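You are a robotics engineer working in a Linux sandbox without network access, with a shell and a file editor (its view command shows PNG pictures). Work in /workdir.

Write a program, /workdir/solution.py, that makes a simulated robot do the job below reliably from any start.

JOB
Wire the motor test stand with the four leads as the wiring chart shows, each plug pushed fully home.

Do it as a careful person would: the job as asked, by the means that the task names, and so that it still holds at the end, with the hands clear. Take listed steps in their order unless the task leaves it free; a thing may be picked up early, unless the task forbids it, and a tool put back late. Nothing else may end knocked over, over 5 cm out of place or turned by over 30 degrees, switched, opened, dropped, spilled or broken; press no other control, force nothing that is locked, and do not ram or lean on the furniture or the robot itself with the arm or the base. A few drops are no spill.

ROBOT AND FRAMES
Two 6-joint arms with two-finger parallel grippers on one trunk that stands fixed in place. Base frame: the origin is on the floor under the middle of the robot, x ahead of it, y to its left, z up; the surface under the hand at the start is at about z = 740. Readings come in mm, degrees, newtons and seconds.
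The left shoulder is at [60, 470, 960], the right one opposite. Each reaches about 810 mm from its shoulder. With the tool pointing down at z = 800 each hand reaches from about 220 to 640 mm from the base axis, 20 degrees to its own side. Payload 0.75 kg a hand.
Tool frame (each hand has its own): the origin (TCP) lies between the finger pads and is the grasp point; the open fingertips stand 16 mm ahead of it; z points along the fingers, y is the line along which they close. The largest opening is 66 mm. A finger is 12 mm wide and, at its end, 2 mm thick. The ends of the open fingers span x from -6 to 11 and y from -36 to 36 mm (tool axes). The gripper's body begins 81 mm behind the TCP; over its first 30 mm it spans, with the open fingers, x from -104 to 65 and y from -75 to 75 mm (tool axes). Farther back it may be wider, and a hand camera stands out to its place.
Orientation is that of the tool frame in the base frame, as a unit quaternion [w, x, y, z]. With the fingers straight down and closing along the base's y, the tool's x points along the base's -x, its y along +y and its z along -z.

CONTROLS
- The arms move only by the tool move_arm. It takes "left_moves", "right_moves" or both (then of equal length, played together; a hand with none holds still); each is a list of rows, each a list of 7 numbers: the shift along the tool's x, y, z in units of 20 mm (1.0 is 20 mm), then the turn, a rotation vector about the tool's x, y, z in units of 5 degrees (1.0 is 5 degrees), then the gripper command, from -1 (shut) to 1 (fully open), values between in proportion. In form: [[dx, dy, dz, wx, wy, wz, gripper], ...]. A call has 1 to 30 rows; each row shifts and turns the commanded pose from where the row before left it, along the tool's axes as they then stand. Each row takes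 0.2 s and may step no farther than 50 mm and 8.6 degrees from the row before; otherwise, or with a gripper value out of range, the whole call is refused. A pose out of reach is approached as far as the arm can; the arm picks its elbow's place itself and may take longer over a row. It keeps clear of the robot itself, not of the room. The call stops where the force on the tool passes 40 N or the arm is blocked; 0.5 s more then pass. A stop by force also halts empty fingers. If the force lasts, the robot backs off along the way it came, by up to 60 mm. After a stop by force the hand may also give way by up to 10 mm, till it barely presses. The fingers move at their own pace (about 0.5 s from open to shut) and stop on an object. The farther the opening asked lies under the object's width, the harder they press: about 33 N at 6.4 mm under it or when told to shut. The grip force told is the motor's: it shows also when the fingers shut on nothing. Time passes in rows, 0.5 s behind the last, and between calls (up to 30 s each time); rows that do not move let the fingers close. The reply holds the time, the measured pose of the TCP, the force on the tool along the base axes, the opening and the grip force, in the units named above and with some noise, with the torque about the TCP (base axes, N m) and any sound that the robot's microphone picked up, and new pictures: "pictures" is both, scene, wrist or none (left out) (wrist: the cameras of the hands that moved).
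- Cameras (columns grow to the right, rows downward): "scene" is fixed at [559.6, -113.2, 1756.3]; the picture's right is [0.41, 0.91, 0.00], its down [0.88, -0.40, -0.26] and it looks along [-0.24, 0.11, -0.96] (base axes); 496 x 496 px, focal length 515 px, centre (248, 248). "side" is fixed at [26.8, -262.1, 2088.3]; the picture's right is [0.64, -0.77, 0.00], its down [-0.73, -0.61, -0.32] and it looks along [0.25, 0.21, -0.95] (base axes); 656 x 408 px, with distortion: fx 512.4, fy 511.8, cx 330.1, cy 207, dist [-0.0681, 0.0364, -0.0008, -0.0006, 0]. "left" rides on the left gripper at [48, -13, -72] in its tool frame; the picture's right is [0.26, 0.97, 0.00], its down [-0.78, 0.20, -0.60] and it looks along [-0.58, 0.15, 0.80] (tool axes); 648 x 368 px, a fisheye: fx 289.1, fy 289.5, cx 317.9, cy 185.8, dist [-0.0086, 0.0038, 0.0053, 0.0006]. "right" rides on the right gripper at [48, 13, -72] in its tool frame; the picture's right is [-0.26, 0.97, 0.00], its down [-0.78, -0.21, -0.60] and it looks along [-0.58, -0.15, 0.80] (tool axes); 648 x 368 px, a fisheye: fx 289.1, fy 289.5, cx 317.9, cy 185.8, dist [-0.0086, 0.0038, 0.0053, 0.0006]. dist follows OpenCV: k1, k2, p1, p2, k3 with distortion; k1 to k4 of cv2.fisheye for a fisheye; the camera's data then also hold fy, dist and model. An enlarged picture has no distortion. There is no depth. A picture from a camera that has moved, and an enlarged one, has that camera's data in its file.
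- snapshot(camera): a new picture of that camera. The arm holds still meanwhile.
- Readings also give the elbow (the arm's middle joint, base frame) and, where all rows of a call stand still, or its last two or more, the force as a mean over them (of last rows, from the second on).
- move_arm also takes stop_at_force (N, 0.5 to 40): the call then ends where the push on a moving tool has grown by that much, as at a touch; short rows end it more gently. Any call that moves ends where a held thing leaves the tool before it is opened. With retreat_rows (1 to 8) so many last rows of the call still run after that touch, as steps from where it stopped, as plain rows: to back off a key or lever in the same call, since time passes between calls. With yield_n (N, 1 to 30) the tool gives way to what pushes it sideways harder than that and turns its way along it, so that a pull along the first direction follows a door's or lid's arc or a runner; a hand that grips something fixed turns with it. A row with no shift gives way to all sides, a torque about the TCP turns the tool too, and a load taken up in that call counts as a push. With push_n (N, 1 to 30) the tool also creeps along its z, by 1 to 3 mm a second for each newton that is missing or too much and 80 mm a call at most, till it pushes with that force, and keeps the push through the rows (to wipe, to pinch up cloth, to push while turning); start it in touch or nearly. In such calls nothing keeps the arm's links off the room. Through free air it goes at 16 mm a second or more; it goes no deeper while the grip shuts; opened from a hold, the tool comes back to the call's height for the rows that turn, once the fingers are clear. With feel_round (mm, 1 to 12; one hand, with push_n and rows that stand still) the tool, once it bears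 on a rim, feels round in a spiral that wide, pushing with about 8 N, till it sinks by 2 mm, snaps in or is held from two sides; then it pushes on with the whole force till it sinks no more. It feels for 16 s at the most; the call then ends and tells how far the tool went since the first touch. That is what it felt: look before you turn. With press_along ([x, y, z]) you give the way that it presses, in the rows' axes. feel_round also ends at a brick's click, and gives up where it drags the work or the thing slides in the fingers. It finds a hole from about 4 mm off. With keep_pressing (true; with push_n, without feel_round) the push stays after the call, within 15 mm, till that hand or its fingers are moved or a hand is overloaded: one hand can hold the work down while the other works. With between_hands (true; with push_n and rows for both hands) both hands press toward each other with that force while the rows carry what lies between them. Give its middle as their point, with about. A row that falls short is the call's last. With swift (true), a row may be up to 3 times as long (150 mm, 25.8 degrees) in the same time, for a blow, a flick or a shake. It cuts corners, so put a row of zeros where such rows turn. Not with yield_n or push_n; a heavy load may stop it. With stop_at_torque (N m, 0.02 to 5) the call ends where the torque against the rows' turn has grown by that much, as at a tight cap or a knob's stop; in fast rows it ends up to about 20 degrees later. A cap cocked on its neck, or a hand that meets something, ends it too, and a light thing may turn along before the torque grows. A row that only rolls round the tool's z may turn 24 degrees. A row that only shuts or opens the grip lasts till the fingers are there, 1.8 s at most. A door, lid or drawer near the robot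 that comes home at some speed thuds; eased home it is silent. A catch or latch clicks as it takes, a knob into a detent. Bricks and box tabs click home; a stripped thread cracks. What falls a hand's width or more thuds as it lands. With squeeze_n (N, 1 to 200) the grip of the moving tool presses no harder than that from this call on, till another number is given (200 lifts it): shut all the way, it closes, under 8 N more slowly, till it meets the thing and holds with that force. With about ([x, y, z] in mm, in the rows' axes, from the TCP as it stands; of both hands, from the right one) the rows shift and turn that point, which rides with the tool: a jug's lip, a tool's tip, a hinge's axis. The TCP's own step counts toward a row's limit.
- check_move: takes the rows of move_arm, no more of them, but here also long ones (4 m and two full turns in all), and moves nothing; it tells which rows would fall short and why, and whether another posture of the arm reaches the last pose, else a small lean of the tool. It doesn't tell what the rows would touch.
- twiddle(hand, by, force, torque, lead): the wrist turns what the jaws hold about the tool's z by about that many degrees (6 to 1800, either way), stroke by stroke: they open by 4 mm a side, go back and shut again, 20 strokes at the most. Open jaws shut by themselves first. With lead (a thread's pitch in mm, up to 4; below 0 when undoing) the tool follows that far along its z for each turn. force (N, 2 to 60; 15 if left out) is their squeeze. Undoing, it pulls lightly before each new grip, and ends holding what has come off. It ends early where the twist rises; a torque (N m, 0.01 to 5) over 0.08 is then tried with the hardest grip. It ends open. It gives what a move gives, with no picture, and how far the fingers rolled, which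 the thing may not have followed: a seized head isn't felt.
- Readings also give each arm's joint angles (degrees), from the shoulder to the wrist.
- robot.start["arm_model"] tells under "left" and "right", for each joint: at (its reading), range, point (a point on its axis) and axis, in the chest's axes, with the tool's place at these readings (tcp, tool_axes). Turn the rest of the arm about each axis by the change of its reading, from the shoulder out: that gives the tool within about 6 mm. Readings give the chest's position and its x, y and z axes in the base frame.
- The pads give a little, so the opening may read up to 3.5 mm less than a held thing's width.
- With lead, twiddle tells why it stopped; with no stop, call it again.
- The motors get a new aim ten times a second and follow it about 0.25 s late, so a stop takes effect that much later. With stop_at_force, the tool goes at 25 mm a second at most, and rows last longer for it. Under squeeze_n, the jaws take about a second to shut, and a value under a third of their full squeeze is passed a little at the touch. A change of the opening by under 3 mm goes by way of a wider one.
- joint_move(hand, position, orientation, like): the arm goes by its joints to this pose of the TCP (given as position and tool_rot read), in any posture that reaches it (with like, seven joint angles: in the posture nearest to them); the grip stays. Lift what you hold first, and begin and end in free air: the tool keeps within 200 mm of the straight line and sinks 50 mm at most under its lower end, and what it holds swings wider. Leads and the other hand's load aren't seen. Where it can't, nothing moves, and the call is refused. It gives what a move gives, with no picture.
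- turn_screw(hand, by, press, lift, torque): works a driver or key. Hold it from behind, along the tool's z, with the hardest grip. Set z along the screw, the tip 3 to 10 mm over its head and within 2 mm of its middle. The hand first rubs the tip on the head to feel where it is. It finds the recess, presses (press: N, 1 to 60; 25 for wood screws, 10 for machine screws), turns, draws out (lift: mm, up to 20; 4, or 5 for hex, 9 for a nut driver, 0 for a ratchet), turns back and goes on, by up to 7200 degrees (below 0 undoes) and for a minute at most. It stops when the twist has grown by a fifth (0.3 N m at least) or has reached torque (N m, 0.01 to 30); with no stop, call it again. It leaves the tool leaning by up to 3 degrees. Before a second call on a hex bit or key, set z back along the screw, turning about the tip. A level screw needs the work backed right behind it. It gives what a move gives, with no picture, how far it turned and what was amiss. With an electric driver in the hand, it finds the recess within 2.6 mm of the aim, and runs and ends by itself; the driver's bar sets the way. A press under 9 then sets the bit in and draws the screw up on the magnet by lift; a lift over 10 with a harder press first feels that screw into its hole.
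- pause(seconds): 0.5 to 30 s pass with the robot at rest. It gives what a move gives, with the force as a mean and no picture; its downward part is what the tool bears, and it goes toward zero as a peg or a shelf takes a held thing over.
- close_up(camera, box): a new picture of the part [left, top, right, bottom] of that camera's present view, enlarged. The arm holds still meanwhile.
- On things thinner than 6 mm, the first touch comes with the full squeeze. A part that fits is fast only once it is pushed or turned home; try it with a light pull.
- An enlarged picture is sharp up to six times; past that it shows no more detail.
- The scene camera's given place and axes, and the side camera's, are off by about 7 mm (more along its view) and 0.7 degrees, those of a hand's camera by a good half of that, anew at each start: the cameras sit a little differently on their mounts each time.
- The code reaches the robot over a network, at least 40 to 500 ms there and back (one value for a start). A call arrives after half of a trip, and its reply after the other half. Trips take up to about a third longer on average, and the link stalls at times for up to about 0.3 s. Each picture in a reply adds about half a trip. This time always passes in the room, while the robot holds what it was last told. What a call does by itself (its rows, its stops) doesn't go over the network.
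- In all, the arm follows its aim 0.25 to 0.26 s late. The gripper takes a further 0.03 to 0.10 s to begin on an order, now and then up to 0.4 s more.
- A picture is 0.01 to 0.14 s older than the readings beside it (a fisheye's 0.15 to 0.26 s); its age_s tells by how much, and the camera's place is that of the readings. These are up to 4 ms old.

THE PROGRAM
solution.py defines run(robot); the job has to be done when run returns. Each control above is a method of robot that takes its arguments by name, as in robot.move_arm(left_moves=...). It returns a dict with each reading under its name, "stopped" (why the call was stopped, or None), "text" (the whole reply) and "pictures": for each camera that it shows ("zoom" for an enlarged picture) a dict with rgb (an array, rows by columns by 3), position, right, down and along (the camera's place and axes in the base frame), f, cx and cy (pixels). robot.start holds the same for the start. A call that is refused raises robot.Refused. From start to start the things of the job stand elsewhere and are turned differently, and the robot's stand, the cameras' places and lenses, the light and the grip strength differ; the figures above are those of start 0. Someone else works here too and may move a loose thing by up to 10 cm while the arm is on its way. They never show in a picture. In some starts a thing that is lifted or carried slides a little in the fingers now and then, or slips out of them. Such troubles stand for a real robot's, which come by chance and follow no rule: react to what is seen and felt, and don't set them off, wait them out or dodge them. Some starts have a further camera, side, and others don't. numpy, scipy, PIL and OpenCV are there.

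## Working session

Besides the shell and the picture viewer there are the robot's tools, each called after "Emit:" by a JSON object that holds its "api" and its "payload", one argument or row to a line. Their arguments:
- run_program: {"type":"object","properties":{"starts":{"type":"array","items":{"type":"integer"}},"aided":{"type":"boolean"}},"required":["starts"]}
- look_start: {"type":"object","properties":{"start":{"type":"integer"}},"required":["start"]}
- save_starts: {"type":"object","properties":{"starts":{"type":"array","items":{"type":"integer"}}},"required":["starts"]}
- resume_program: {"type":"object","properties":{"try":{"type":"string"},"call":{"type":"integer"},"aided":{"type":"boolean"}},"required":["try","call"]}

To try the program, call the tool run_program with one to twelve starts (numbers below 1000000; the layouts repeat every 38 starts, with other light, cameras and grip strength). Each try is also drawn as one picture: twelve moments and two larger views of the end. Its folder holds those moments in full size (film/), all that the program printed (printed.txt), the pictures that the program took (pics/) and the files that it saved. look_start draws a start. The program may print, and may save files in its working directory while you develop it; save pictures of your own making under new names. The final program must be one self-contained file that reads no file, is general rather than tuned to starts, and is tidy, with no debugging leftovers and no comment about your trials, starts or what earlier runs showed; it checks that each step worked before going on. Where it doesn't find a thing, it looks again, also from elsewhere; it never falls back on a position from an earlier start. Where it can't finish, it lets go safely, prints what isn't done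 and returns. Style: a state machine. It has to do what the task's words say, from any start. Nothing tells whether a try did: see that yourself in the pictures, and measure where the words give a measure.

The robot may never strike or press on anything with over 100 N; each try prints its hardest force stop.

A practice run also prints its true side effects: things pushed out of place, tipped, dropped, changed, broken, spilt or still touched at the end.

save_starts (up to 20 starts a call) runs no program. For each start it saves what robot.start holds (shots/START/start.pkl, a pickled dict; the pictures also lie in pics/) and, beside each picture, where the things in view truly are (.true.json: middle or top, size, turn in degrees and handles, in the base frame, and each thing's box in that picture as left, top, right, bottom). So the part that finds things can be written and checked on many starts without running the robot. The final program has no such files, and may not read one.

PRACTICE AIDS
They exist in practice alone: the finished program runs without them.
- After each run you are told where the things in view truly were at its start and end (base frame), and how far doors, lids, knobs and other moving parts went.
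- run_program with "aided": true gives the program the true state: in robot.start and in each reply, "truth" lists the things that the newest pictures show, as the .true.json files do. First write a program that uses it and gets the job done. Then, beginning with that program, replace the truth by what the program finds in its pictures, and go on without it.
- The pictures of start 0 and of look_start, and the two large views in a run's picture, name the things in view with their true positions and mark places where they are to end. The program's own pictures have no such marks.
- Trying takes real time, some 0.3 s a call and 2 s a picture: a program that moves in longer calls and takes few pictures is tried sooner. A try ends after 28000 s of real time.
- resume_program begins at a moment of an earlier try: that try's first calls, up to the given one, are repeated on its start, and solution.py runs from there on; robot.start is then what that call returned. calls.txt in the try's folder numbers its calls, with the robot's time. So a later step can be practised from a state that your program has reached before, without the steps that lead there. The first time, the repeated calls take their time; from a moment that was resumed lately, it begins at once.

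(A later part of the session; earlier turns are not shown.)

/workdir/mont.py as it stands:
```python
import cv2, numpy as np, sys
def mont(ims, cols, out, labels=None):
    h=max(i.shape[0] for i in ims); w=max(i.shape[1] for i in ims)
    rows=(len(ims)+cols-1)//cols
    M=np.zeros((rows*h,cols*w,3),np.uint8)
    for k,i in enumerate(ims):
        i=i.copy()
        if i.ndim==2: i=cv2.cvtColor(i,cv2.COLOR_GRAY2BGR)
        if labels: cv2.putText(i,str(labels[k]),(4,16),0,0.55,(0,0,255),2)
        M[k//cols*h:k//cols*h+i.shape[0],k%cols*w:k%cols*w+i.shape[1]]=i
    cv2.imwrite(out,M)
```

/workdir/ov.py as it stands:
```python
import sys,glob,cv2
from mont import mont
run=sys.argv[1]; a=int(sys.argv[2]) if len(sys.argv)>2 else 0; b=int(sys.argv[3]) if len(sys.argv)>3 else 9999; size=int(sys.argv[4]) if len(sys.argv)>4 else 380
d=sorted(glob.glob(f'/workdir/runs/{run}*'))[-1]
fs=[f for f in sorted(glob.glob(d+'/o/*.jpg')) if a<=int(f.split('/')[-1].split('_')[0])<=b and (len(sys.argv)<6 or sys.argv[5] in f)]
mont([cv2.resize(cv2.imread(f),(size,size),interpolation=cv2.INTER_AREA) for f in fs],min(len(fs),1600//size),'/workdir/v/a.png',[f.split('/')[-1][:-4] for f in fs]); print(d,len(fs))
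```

Emit:
{"api": "run_program", "payload": {
  "starts": [1,3,4,5,9,12,13,15,17,22,26,33]
}}

```text
start 1: the program ran to its end; ended at 30 s after 30 calls; force stops 0; side effects: none; picture: runs/016_start1/film.png
truly, at the start (base frame, mm): orange lead middle [406.0, -189.0, 745.0]; orange plug middle [404.0, 14.0, 750.0], turned 0.0 degrees; orange plug middle [404.0, -392.0, 750.0], turned 180.0 degrees; grey lead middle [406.0, 85.0, 744.0]; grey plug middle [355.0, 261.0, 748.0], turned 15.0 degrees; grey plug middle [455.0, -90.0, 748.0], turned -164.0 degrees; yellow lead middle [265.0, -106.0, 743.0]; yellow plug middle [201.0, 139.0, 748.0], turned 14.0 degrees; yellow plug middle [327.0, -351.0, 748.0], turned -166.0 degrees; green lead middle [345.0, -160.0, 743.0]; green plug middle [427.0, 141.0, 747.0], turned -21.0 degrees; green plug middle [285.0, -466.0, 747.0], turned 170.0 degrees; wiring chart middle [731.0, 0.0, 873.0], turned -89.0 degrees
truly, at the end (base frame, mm): orange lead middle [406.0, -189.0, 745.0]; orange plug middle [404.0, 14.0, 750.0], turned 0.0 degrees; orange plug middle [404.0, -392.0, 750.0], turned 180.0 degrees; grey lead middle [406.0, 85.0, 744.0]; grey plug middle [355.0, 261.0, 748.0], turned 15.0 degrees; grey plug middle [455.0, -90.0, 748.0], turned -164.0 degrees; yellow lead middle [265.0, -106.0, 743.0]; yellow plug middle [201.0, 139.0, 748.0], turned 14.0 degrees; yellow plug middle [327.0, -351.0, 748.0], turned -166.0 degrees; green lead middle [345.0, -160.0, 743.0]; green plug middle [427.0, 141.0, 747.0], turned -21.0 degrees; green plug middle [285.0, -466.0, 747.0], turned 170.0 degrees
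True [165. 174. 160.]
True [178. 178. 161.]
72.56229519844055

start 3: the program ran to its end; ended at 38 s after 30 calls; force stops 0; side effects: none; picture: runs/016_start3/film.png
truly, at the start (base frame, mm): orange lead middle [362.0, -109.0, 747.0]; orange plug middle [342.0, 94.0, 751.0], turned 6.0 degrees; orange plug middle [369.0, -311.0, 750.0], turned 179.0 degrees; grey lead middle [370.0, 58.0, 744.0]; grey plug middle [401.0, 238.0, 748.0], turned -10.0 degrees; grey plug middle [336.0, -122.0, 748.0], turned 170.0 degrees; yellow lead middle [309.0, -95.0, 748.0]; yellow plug middle [269.0, 154.0, 748.0], turned 6.0 degrees; yellow plug middle [365.0, -340.0, 770.0], turned -167.0 degrees; green lead middle [349.0, -151.0, 743.0]; green plug middle [403.0, 157.0, 747.0], turned -10.0 degrees; green plug middle [291.0, -458.0, 747.0], turned 172.0 degrees; wiring chart middle [718.0, 57.0, 873.0], turned -91.0 degrees
truly, at the end (base frame, mm): orange lead middle [362.0, -109.0, 747.0]; orange plug middle [342.0, 94.0, 751.0], turned 6.0 degrees; orange plug middle [369.0, -311.0, 750.0], turned 179.0 degrees; grey lead middle [370.0, 58.0, 744.0]; grey plug middle [401.0, 238.0, 748.0], turned -10.0 degrees; grey plug middle [336.0, -122.0, 748.0], turned 170.0 degrees; yellow lead middle [309.0, -95.0, 748.0]; yellow plug middle [269.0, 154.0, 748.0], turned 6.0 degrees; yellow plug middle [365.0, -340.0, 770.0], turned -167.0 degrees; green lead middle [349.0, -151.0, 743.0]; green plug middle [403.0, 157.0, 747.0], turned -10.0 degrees; green plug middle [291.0, -458.0, 747.0], turned 172.0 degrees
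True [207. 197. 168.]
True [191. 187. 163.]
63.24257206916809

start 4: the program ran to its end; ended at 32 s after 30 calls; force stops 0; side effects: none; picture: runs/016_start4/film.png
truly, at the start (base frame, mm): orange lead middle [369.0, -143.0, 745.0]; orange plug middle [360.0, 60.0, 750.0], turned 2.0 degrees; orange plug middle [375.0, -346.0, 750.0], turned -178.0 degrees; grey lead middle [361.0, 162.0, 745.0]; grey plug middle [425.0, 331.0, 748.0], turned -16.0 degrees; grey plug middle [255.0, 17.0, 749.0], turned 136.0 degrees; yellow lead middle [323.0, -14.0, 743.0]; yellow plug middle [294.0, 237.0, 748.0], turned 6.0 degrees; yellow plug middle [348.0, -266.0, 748.0], turned -174.0 degrees; green lead middle [239.0, 35.0, 743.0]; green plug middle [289.0, 343.0, 747.0], turned -9.0 degrees; green plug middle [186.0, -273.0, 747.0], turned 171.0 degrees
truly, at the end (base frame, mm): orange lead middle [369.0, -143.0, 745.0]; orange plug middle [360.0, 60.0, 750.0], turned 2.0 degrees; orange plug middle [375.0, -346.0, 750.0], turned -178.0 degrees; grey lead middle [361.0, 162.0, 745.0]; grey plug middle [425.0, 331.0, 748.0], turned -16.0 degrees; grey plug middle [255.0, 17.0, 749.0], turned 136.0 degrees; yellow lead middle [323.0, -14.0, 743.0]; yellow plug middle [294.0, 237.0, 748.0], turned 6.0 degrees; yellow plug middle [348.0, -266.0, 748.0], turned -174.0 degrees; green lead middle [239.0, 35.0, 743.0]; green plug middle [289.0, 343.0, 747.0], turned -9.0 degrees; green plug middle [186.0, -273.0, 747.0], turned 171.0 degrees
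True [168. 159. 135.]
True [154. 143. 116.]
66.7092673778534

start 5: the program ran to its end; ended at 29 s after 30 calls; force stops 0; side effects: none; picture: runs/016_start5/film.png
truly, at the start (base frame, mm): orange lead middle [365.0, 55.0, 746.0]; orange plug middle [395.0, 255.0, 750.0], turned -6.0 degrees; orange plug middle [313.0, -141.0, 751.0], turned 162.0 degrees; grey lead middle [425.0, 141.0, 744.0]; grey plug middle [408.0, 323.0, 748.0], turned 5.0 degrees; grey plug middle [439.0, -41.0, 748.0], turned -175.0 degrees; yellow lead middle [340.0, -81.0, 743.0]; yellow plug middle [291.0, 167.0, 748.0], turned 11.0 degrees; yellow plug middle [387.0, -329.0, 748.0], turned -169.0 degrees; green lead middle [242.0, 56.0, 743.0]; green plug middle [292.0, 365.0, 747.0], turned -9.0 degrees; green plug middle [189.0, -252.0, 747.0], turned 171.0 degrees; wiring chart middle [732.0, 71.0, 873.0], turned -89.0 degrees
truly, at the end (base frame, mm): orange lead middle [365.0, 55.0, 746.0]; orange plug middle [395.0, 255.0, 750.0], turned -6.0 degrees; orange plug middle [313.0, -141.0, 751.0], turned 162.0 degrees; grey lead middle [425.0, 141.0, 744.0]; grey plug middle [408.0, 323.0, 748.0], turned 5.0 degrees; grey plug middle [439.0, -41.0, 748.0], turned -175.0 degrees; yellow lead middle [340.0, -81.0, 743.0]; yellow plug middle [291.0, 167.0, 748.0], turned 11.0 degrees; yellow plug middle [387.0, -329.0, 748.0], turned -169.0 degrees; green lead middle [242.0, 56.0, 743.0]; green plug middle [292.0, 365.0, 747.0], turned -9.0 degrees; green plug middle [189.0, -252.0, 747.0], turned 171.0 degrees
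True [210. 204. 181.]
True [206. 193. 168.]
65.44674730300903

start 9: the program ran to its end; ended at 38 s after 30 calls; force stops 0; side effects: none; picture: runs/016_start9/film.png
truly, at the start (base frame, mm): orange lead middle [433.0, -62.0, 745.0]; orange plug middle [455.0, 140.0, 750.0], turned -8.0 degrees; orange plug middle [428.0, -265.0, 750.0], turned -177.0 degrees; grey lead middle [362.0, 140.0, 744.0]; grey plug middle [340.0, 321.0, 748.0], turned 10.0 degrees; grey plug middle [368.0, -42.0, 748.0], turned -179.0 degrees; yellow lead middle [330.0, -37.0, 743.0]; yellow plug middle [310.0, 213.0, 748.0], turned 11.0 degrees; yellow plug middle [317.0, -289.0, 748.0], turned 176.0 degrees; green lead middle [398.0, -81.0, 743.0]; green plug middle [410.0, 231.0, 747.0], turned -2.0 degrees; green plug middle [384.0, -393.0, 747.0], turned 177.0 degrees
truly, at the end (base frame, mm): orange lead middle [433.0, -62.0, 745.0]; orange plug middle [455.0, 140.0, 750.0], turned -8.0 degrees; orange plug middle [428.0, -265.0, 750.0], turned -177.0 degrees; grey lead middle [362.0, 140.0, 744.0]; grey plug middle [340.0, 321.0, 748.0], turned 10.0 degrees; grey plug middle [368.0, -42.0, 748.0], turned -179.0 degrees; yellow lead middle [330.0, -37.0, 743.0]; yellow plug middle [310.0, 213.0, 748.0], turned 11.0 degrees; yellow plug middle [317.0, -289.0, 748.0], turned 176.0 degrees; green lead middle [398.0, -81.0, 743.0]; green plug middle [410.0, 231.0, 747.0], turned -2.0 degrees; green plug middle [384.0, -393.0, 747.0], turned 177.0 degrees
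True [156. 153. 138.]
True [162. 163. 146.]
72.11178970336914

start 12: the program ran to its end; ended at 33 s after 30 calls; force stops 0; side effects: none; picture: runs/016_start12/film.png
truly, at the start (base frame, mm): orange lead middle [408.0, -135.0, 745.0]; orange plug middle [435.0, 67.0, 750.0], turned -8.0 degrees; orange plug middle [378.0, -335.0, 750.0], turned 172.0 degrees; grey lead middle [411.0, 118.0, 747.0]; grey plug middle [393.0, 300.0, 748.0], turned 5.0 degrees; grey plug middle [444.0, -61.0, 750.0], turned -164.0 degrees; yellow lead middle [335.0, -182.0, 743.0]; yellow plug middle [383.0, 66.0, 748.0], turned -11.0 degrees; yellow plug middle [285.0, -430.0, 748.0], turned 169.0 degrees; green lead middle [232.0, -106.0, 743.0]; green plug middle [238.0, 207.0, 747.0], turned -2.0 degrees; green plug middle [222.0, -418.0, 747.0], turned 178.0 degrees; wiring chart middle [718.0, -4.0, 873.0], turned -90.0 degrees
truly, at the end (base frame, mm): orange lead middle [408.0, -135.0, 745.0]; orange plug middle [435.0, 67.0, 750.0], turned -8.0 degrees; orange plug middle [378.0, -335.0, 750.0], turned 172.0 degrees; grey lead middle [411.0, 118.0, 747.0]; grey plug middle [393.0, 300.0, 748.0], turned 5.0 degrees; grey plug middle [444.0, -61.0, 750.0], turned -164.0 degrees; yellow lead middle [335.0, -182.0, 743.0]; yellow plug middle [383.0, 66.0, 748.0], turned -11.0 degrees; yellow plug middle [285.0, -430.0, 748.0], turned 169.0 degrees; green lead middle [232.0, -106.0, 743.0]; green plug middle [238.0, 207.0, 747.0], turned -2.0 degrees; green plug middle [222.0, -418.0, 747.0], turned 178.0 degrees
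True [171. 169. 143.]
True [169. 164. 138.]
68.70826816558838

start 13: the program ran to its end; ended at 28 s after 30 calls; force stops 0; side effects: none; picture: runs/016_start13/film.png
truly, at the start (base frame, mm): orange lead middle [389.0, -14.0, 747.0]; orange plug middle [371.0, 189.0, 750.0], turned 4.0 degrees; orange plug middle [402.0, -216.0, 750.0], turned -176.0 degrees; grey lead middle [381.0, 310.0, 744.0]; grey plug middle [441.0, 482.0, 748.0], turned -20.0 degrees; grey plug middle [319.0, 138.0, 748.0], turned 161.0 degrees; yellow lead middle [377.0, -61.0, 743.0]; yellow plug middle [411.0, 189.0, 748.0], turned 0.0 degrees; yellow plug middle [331.0, -310.0, 748.0], turned 171.0 degrees; green lead middle [213.0, 16.0, 743.0]; green plug middle [201.0, 328.0, 747.0], turned 2.0 degrees; green plug middle [222.0, -297.0, 747.0], turned -178.0 degrees; wiring chart middle [727.0, 109.0, 873.0], turned -88.0 degrees
truly, at the end (base frame, mm): orange lead middle [389.0, -14.0, 747.0]; orange plug middle [371.0, 189.0, 750.0], turned 4.0 degrees; orange plug middle [402.0, -216.0, 750.0], turned -176.0 degrees; grey lead middle [381.0, 310.0, 744.0]; grey plug middle [441.0, 482.0, 748.0], turned -20.0 degrees; grey plug middle [319.0, 138.0, 748.0], turned 161.0 degrees; yellow lead middle [377.0, -61.0, 743.0]; yellow plug middle [411.0, 189.0, 748.0], turned 0.0 degrees; yellow plug middle [331.0, -310.0, 748.0], turned 171.0 degrees; green lead middle [213.0, 16.0, 743.0]; green plug middle [201.0, 328.0, 747.0], turned 2.0 degrees; green plug middle [222.0, -297.0, 747.0], turned -178.0 degrees
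True [213. 210. 189.]
True [229. 230. 204.]
56.19791269302368

start 15: the program ran to its end; ended at 44 s after 30 calls; force stops 0; side effects: none; picture: runs/016_start15/film.png
truly, at the start (base frame, mm): orange lead middle [445.0, -61.0, 745.0]; orange plug middle [450.0, 142.0, 750.0], turned -2.0 degrees; orange plug middle [437.0, -264.0, 750.0], turned 178.0 degrees; grey lead middle [363.0, 266.0, 744.0]; grey plug middle [360.0, 449.0, 748.0], turned 1.0 degrees; grey plug middle [364.0, 84.0, 748.0], turned -179.0 degrees; yellow lead middle [254.0, -122.0, 743.0]; yellow plug middle [197.0, 125.0, 748.0], turned 14.0 degrees; yellow plug middle [307.0, -369.0, 748.0], turned -167.0 degrees; green lead middle [211.0, 81.0, 743.0]; green plug middle [192.0, 393.0, 747.0], turned 3.0 degrees; green plug middle [226.0, -231.0, 747.0], turned -177.0 degrees; wiring chart middle [722.0, 24.0, 873.0], turned -89.0 degrees
truly, at the end (base frame, mm): orange lead middle [445.0, -61.0, 745.0]; orange plug middle [450.0, 142.0, 750.0], turned -2.0 degrees; orange plug middle [437.0, -264.0, 750.0], turned 178.0 degrees; grey lead middle [363.0, 266.0, 744.0]; grey plug middle [360.0, 449.0, 748.0], turned 1.0 degrees; grey plug middle [364.0, 84.0, 748.0], turned -179.0 degrees; yellow lead middle [254.0, -122.0, 743.0]; yellow plug middle [197.0, 125.0, 748.0], turned 14.0 degrees; yellow plug middle [307.0, -369.0, 748.0], turned -167.0 degrees; green lead middle [211.0, 81.0, 743.0]; green plug middle [192.0, 393.0, 747.0], turned 3.0 degrees; green plug middle [226.0, -231.0, 747.0], turned -177.0 degrees
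True [180. 177. 160.]
True [208. 211. 196.]
68.6522114276886

start 17: the program ran to its end; ended at 39 s after 30 calls; force stops 0; side effects: none; picture: runs/016_start17/film.png
truly, at the start (base frame, mm): orange lead middle [475.0, -70.0, 745.0]; orange plug middle [478.0, 133.0, 750.0], turned -1.0 degrees; orange plug middle [469.0, -273.0, 750.0], turned 179.0 degrees; grey lead middle [431.0, 235.0, 748.0]; grey plug middle [401.0, 415.0, 748.0], turned 5.0 degrees; grey plug middle [463.0, 56.0, 753.0], turned -169.0 degrees; yellow lead middle [394.0, 17.0, 743.0]; yellow plug middle [459.0, 261.0, 748.0], turned -15.0 degrees; yellow plug middle [324.0, -226.0, 748.0], turned 165.0 degrees; green lead middle [369.0, 130.0, 744.0]; green plug middle [338.0, 441.0, 747.0], turned 5.0 degrees; green plug middle [392.0, -182.0, 747.0], turned -179.0 degrees
truly, at the end (base frame, mm): orange lead middle [475.0, -70.0, 745.0]; orange plug middle [478.0, 133.0, 750.0], turned -1.0 degrees; orange plug middle [469.0, -273.0, 750.0], turned 179.0 degrees; grey lead middle [431.0, 235.0, 748.0]; grey plug middle [401.0, 415.0, 748.0], turned 5.0 degrees; grey plug middle [463.0, 56.0, 753.0], turned -169.0 degrees; yellow lead middle [394.0, 17.0, 743.0]; yellow plug middle [459.0, 261.0, 748.0], turned -15.0 degrees; yellow plug middle [324.0, -226.0, 748.0], turned 165.0 degrees; green lead middle [369.0, 130.0, 744.0]; green plug middle [338.0, 441.0, 747.0], turned 5.0 degrees; green plug middle [392.0, -182.0, 747.0], turned -179.0 degrees
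True [146. 152. 138.]
True [156. 162. 146.]
72.25538516044617

start 22: the program ran to its end; ended at 31 s after 30 calls; force stops 0; side effects: none; picture: runs/016_start22/film.png
truly, at the start (base frame, mm): orange lead middle [391.0, -149.0, 745.0]; orange plug middle [416.0, 53.0, 750.0], turned -7.0 degrees; orange plug middle [364.0, -350.0, 750.0], turned 173.0 degrees; grey lead middle [374.0, 81.0, 744.0]; grey plug middle [429.0, 255.0, 748.0], turned -18.0 degrees; grey plug middle [315.0, -92.0, 749.0], turned 161.0 degrees; yellow lead middle [265.0, -57.0, 743.0]; yellow plug middle [345.0, 183.0, 748.0], turned -21.0 degrees; yellow plug middle [200.0, -301.0, 748.0], turned 167.0 degrees; green lead middle [325.0, 70.0, 743.0]; green plug middle [301.0, 382.0, 747.0], turned 4.0 degrees; green plug middle [344.0, -242.0, 747.0], turned -177.0 degrees; wiring chart middle [726.0, 51.0, 873.0], turned -87.0 degrees
truly, at the end (base frame, mm): orange lead middle [391.0, -149.0, 745.0]; orange plug middle [416.0, 53.0, 750.0], turned -7.0 degrees; orange plug middle [364.0, -350.0, 750.0], turned 173.0 degrees; grey lead middle [374.0, 81.0, 744.0]; grey plug middle [429.0, 255.0, 748.0], turned -18.0 degrees; grey plug middle [315.0, -92.0, 749.0], turned 161.0 degrees; yellow lead middle [265.0, -57.0, 743.0]; yellow plug middle [345.0, 183.0, 748.0], turned -21.0 degrees; yellow plug middle [200.0, -301.0, 748.0], turned 167.0 degrees; green lead middle [325.0, 70.0, 743.0]; green plug middle [301.0, 382.0, 747.0], turned 4.0 degrees; green plug middle [344.0, -242.0, 747.0], turned -177.0 degrees
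True [203. 206. 185.]
True [217. 210. 189.]
71.14995098114014

start 26: the program ran to its end; ended at 30 s after 30 calls; force stops 0; side effects: none; picture: runs/016_start26/film.png
truly, at the start (base frame, mm): orange lead middle [416.0, -144.0, 745.0]; orange plug middle [394.0, 57.0, 750.0], turned 6.0 degrees; orange plug middle [434.0, -347.0, 750.0], turned -174.0 degrees; grey lead middle [307.0, 89.0, 745.0]; grey plug middle [329.0, 270.0, 748.0], turned -9.0 degrees; grey plug middle [324.0, -89.0, 751.0], turned -162.0 degrees; yellow lead middle [242.0, -45.0, 743.0]; yellow plug middle [192.0, 203.0, 748.0], turned 11.0 degrees; yellow plug middle [291.0, -293.0, 748.0], turned -169.0 degrees; green lead middle [299.0, -93.0, 744.0]; green plug middle [258.0, 216.0, 747.0], turned 8.0 degrees; green plug middle [324.0, -403.0, 747.0], turned -174.0 degrees; wiring chart middle [719.0, 14.0, 873.0], turned -89.0 degrees
truly, at the end (base frame, mm): orange lead middle [416.0, -144.0, 745.0]; orange plug middle [394.0, 57.0, 750.0], turned 6.0 degrees; orange plug middle [434.0, -347.0, 750.0], turned -174.0 degrees; grey lead middle [307.0, 89.0, 745.0]; grey plug middle [329.0, 270.0, 748.0], turned -9.0 degrees; grey plug middle [324.0, -89.0, 751.0], turned -162.0 degrees; yellow lead middle [242.0, -45.0, 743.0]; yellow plug middle [192.0, 203.0, 748.0], turned 11.0 degrees; yellow plug middle [291.0, -293.0, 748.0], turned -169.0 degrees; green lead middle [299.0, -93.0, 744.0]; green plug middle [258.0, 216.0, 747.0], turned 8.0 degrees; green plug middle [324.0, -403.0, 747.0], turned -174.0 degrees
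True [210. 199. 167.]
True [182. 175. 149.]
58.51213550567627

start 33: the program ran to its end; ended at 30 s after 30 calls; force stops 0; side effects: none; picture: runs/016_start33/film.png
truly, at the start (base frame, mm): orange lead middle [423.0, -33.0, 745.0]; orange plug middle [457.0, 167.0, 750.0], turned -10.0 degrees; orange plug middle [385.0, -233.0, 750.0], turned 170.0 degrees; grey lead middle [478.0, 149.0, 744.0]; grey plug middle [472.0, 331.0, 748.0], turned 2.0 degrees; grey plug middle [482.0, -33.0, 748.0], turned -178.0 degrees; yellow lead middle [352.0, 13.0, 743.0]; yellow plug middle [358.0, 266.0, 748.0], turned -2.0 degrees; yellow plug middle [343.0, -240.0, 748.0], turned 178.0 degrees; green lead middle [329.0, 178.0, 743.0]; green plug middle [368.0, 488.0, 747.0], turned -7.0 degrees; green plug middle [287.0, -131.0, 747.0], turned 173.0 degrees; wiring chart middle [775.0, 169.0, 873.0], turned -91.0 degrees
truly, at the end (base frame, mm): orange lead middle [423.0, -33.0, 745.0]; orange plug middle [457.0, 167.0, 750.0], turned -10.0 degrees; orange plug middle [385.0, -233.0, 750.0], turned 170.0 degrees; grey lead middle [478.0, 149.0, 744.0]; grey plug middle [472.0, 331.0, 748.0], turned 2.0 degrees; grey plug middle [482.0, -33.0, 748.0], turned -178.0 degrees; yellow lead middle [352.0, 13.0, 743.0]; yellow plug middle [358.0, 266.0, 748.0], turned -2.0 degrees; yellow plug middle [343.0, -240.0, 748.0], turned 178.0 degrees; green lead middle [329.0, 178.0, 743.0]; green plug middle [368.0, 488.0, 747.0], turned -7.0 degrees; green plug middle [287.0, -131.0, 747.0], turned 173.0 degrees
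True [169. 157. 132.]
True [185. 169. 143.]
65.82342076301575
```

```bash
cd /workdir; python ov.py 017 0 99 400
```

```text
Traceback (most recent call last):
  File "/workdir/ov.py", line 4, in <module>
    d=sorted(glob.glob(f'/workdir/runs/{run}*'))[-1]
      ~~~~~~~~~~~~~~~~~~~~~~~~~~~~~~~~~~~~~~~~~~^^^^
IndexError: list index out of range
```

```bash
cd /workdir && python ov.py 016_start17 0 99 400; ls runs/016_start17 runs/016_start17/pics | head -30; du -sh runs
```

```text
/workdir/runs/016_start17 14
runs/016_start17:
calls.txt
film
film.png
log.pkl
log.txt
o
pics
printed.txt
solution.py

runs/016_start17/pics:
000_left.json
000_left.png
000_right.json
000_right.png
000_scene.json
000_scene.png
000_side.json
000_side.png
003_zoom.json
003_zoom.png
005_zoom.json
005_zoom.png
007_zoom.json
007_zoom.png
010_zoom.json
010_zoom.png
012_zoom.json
012_zoom.png
638M	runs
```

View /workdir/v/a.png

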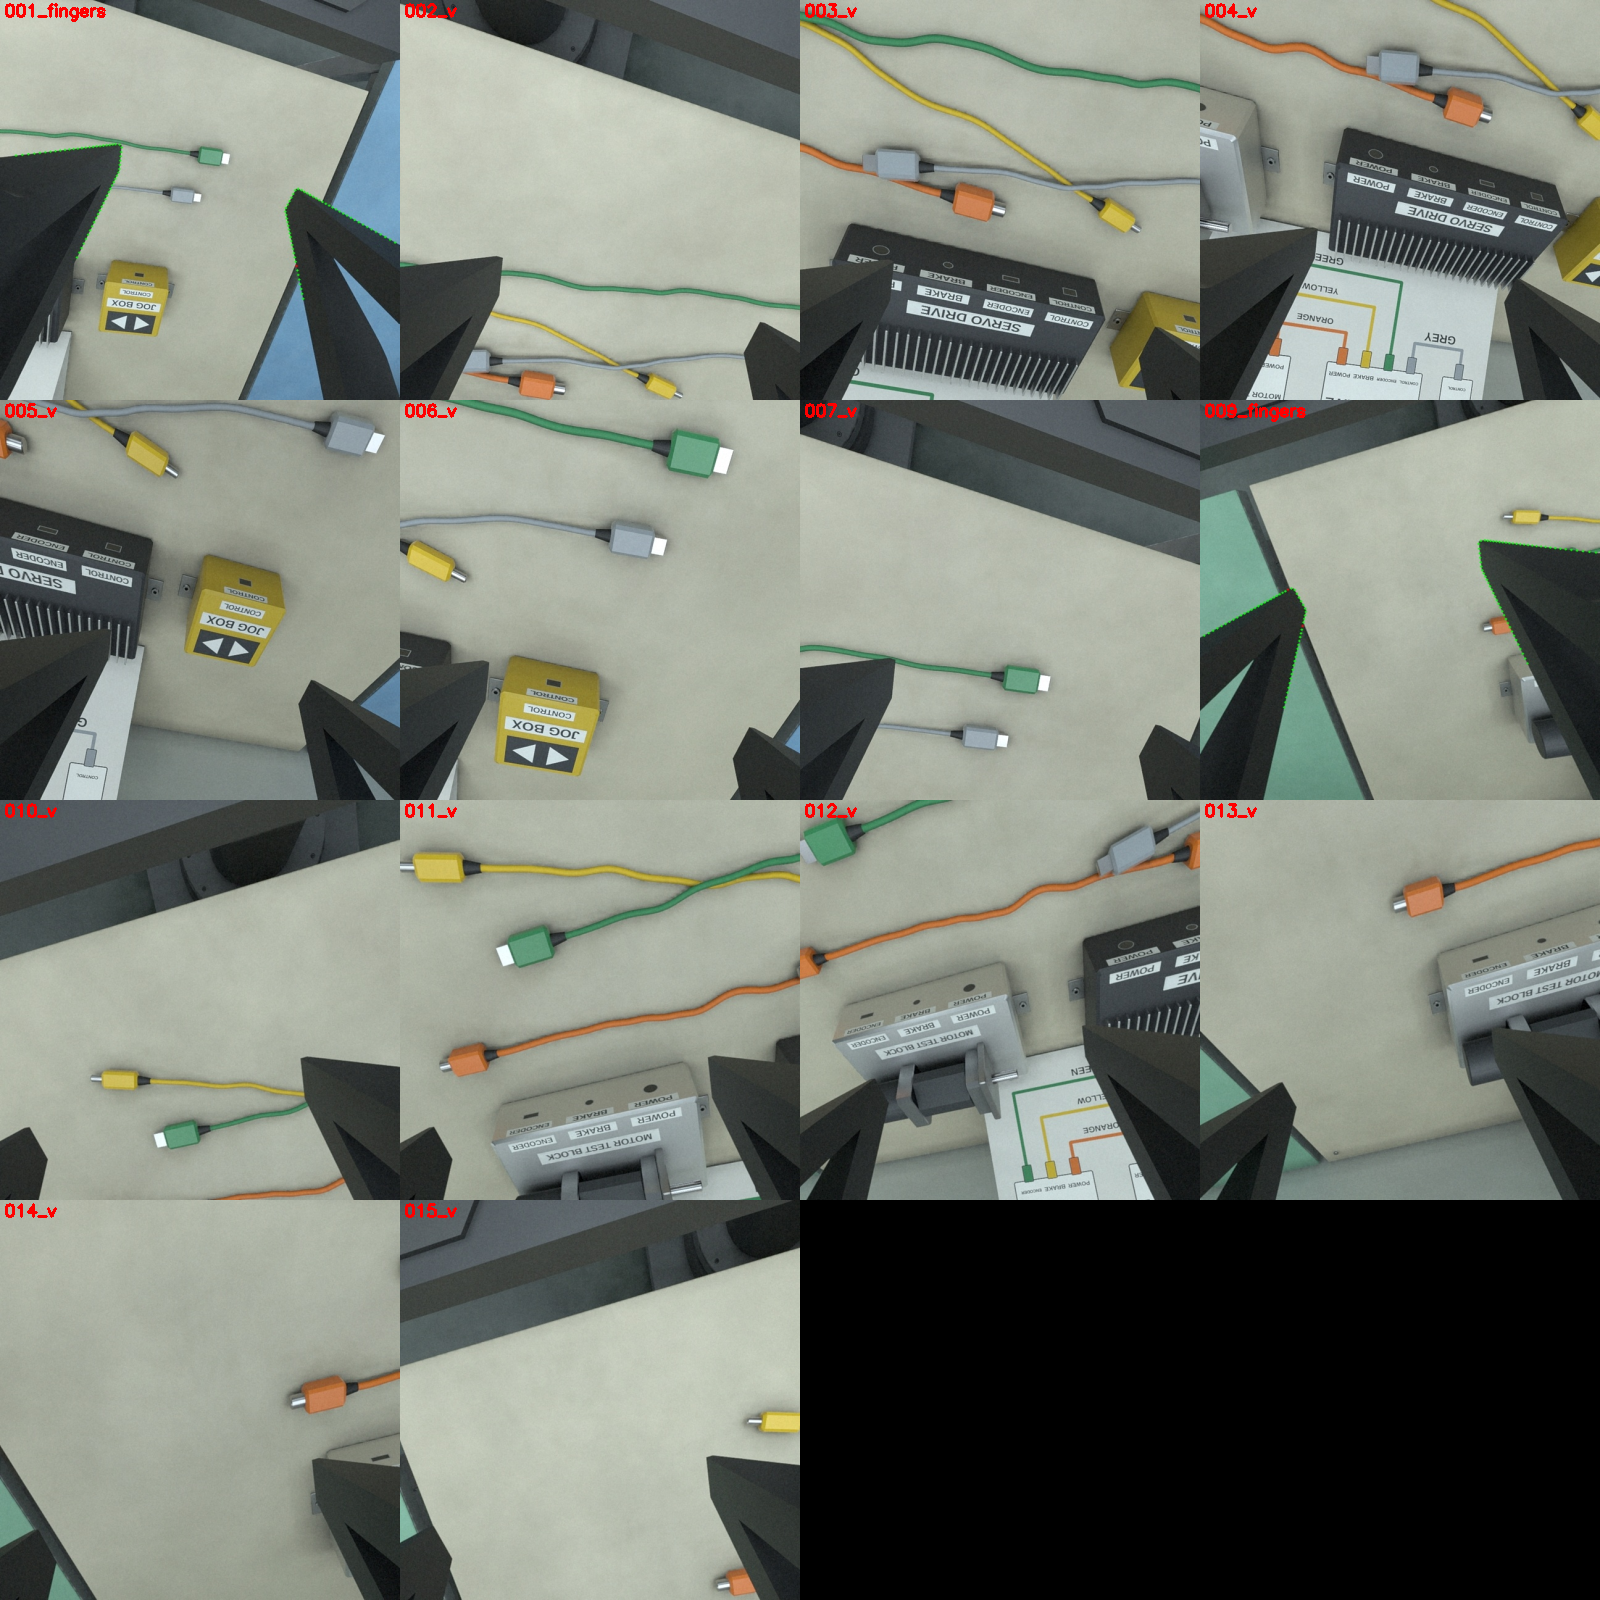

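```bash
cd /workdir && df -h . | tail -1; du -sh runs/016_start17/*; cat runs/016_start17/pics/007_zoom.json | head -c 600
```

```text
/dev/vda        252G  2.3G   79G   3% /
4.0K	runs/016_start17/calls.txt
2.1M	runs/016_start17/film
928K	runs/016_start17/film.png
9.2M	runs/016_start17/log.pkl
4.0K	runs/016_start17/log.txt
1.6M	runs/016_start17/o
12M	runs/016_start17/pics
4.0K	runs/016_start17/printed.txt
32K	runs/016_start17/solution.py
{"position": [276.6, 107.5, 1143.5], "right": [-0.2427, 0.9675, 0.0707], "down": [0.8933, 0.1945, 0.4052], "along": [0.3783, 0.1614, -0.9115], "f": 690.7, "cx": 356.8, "cy": 608.2, "age_s": 0.184}
```

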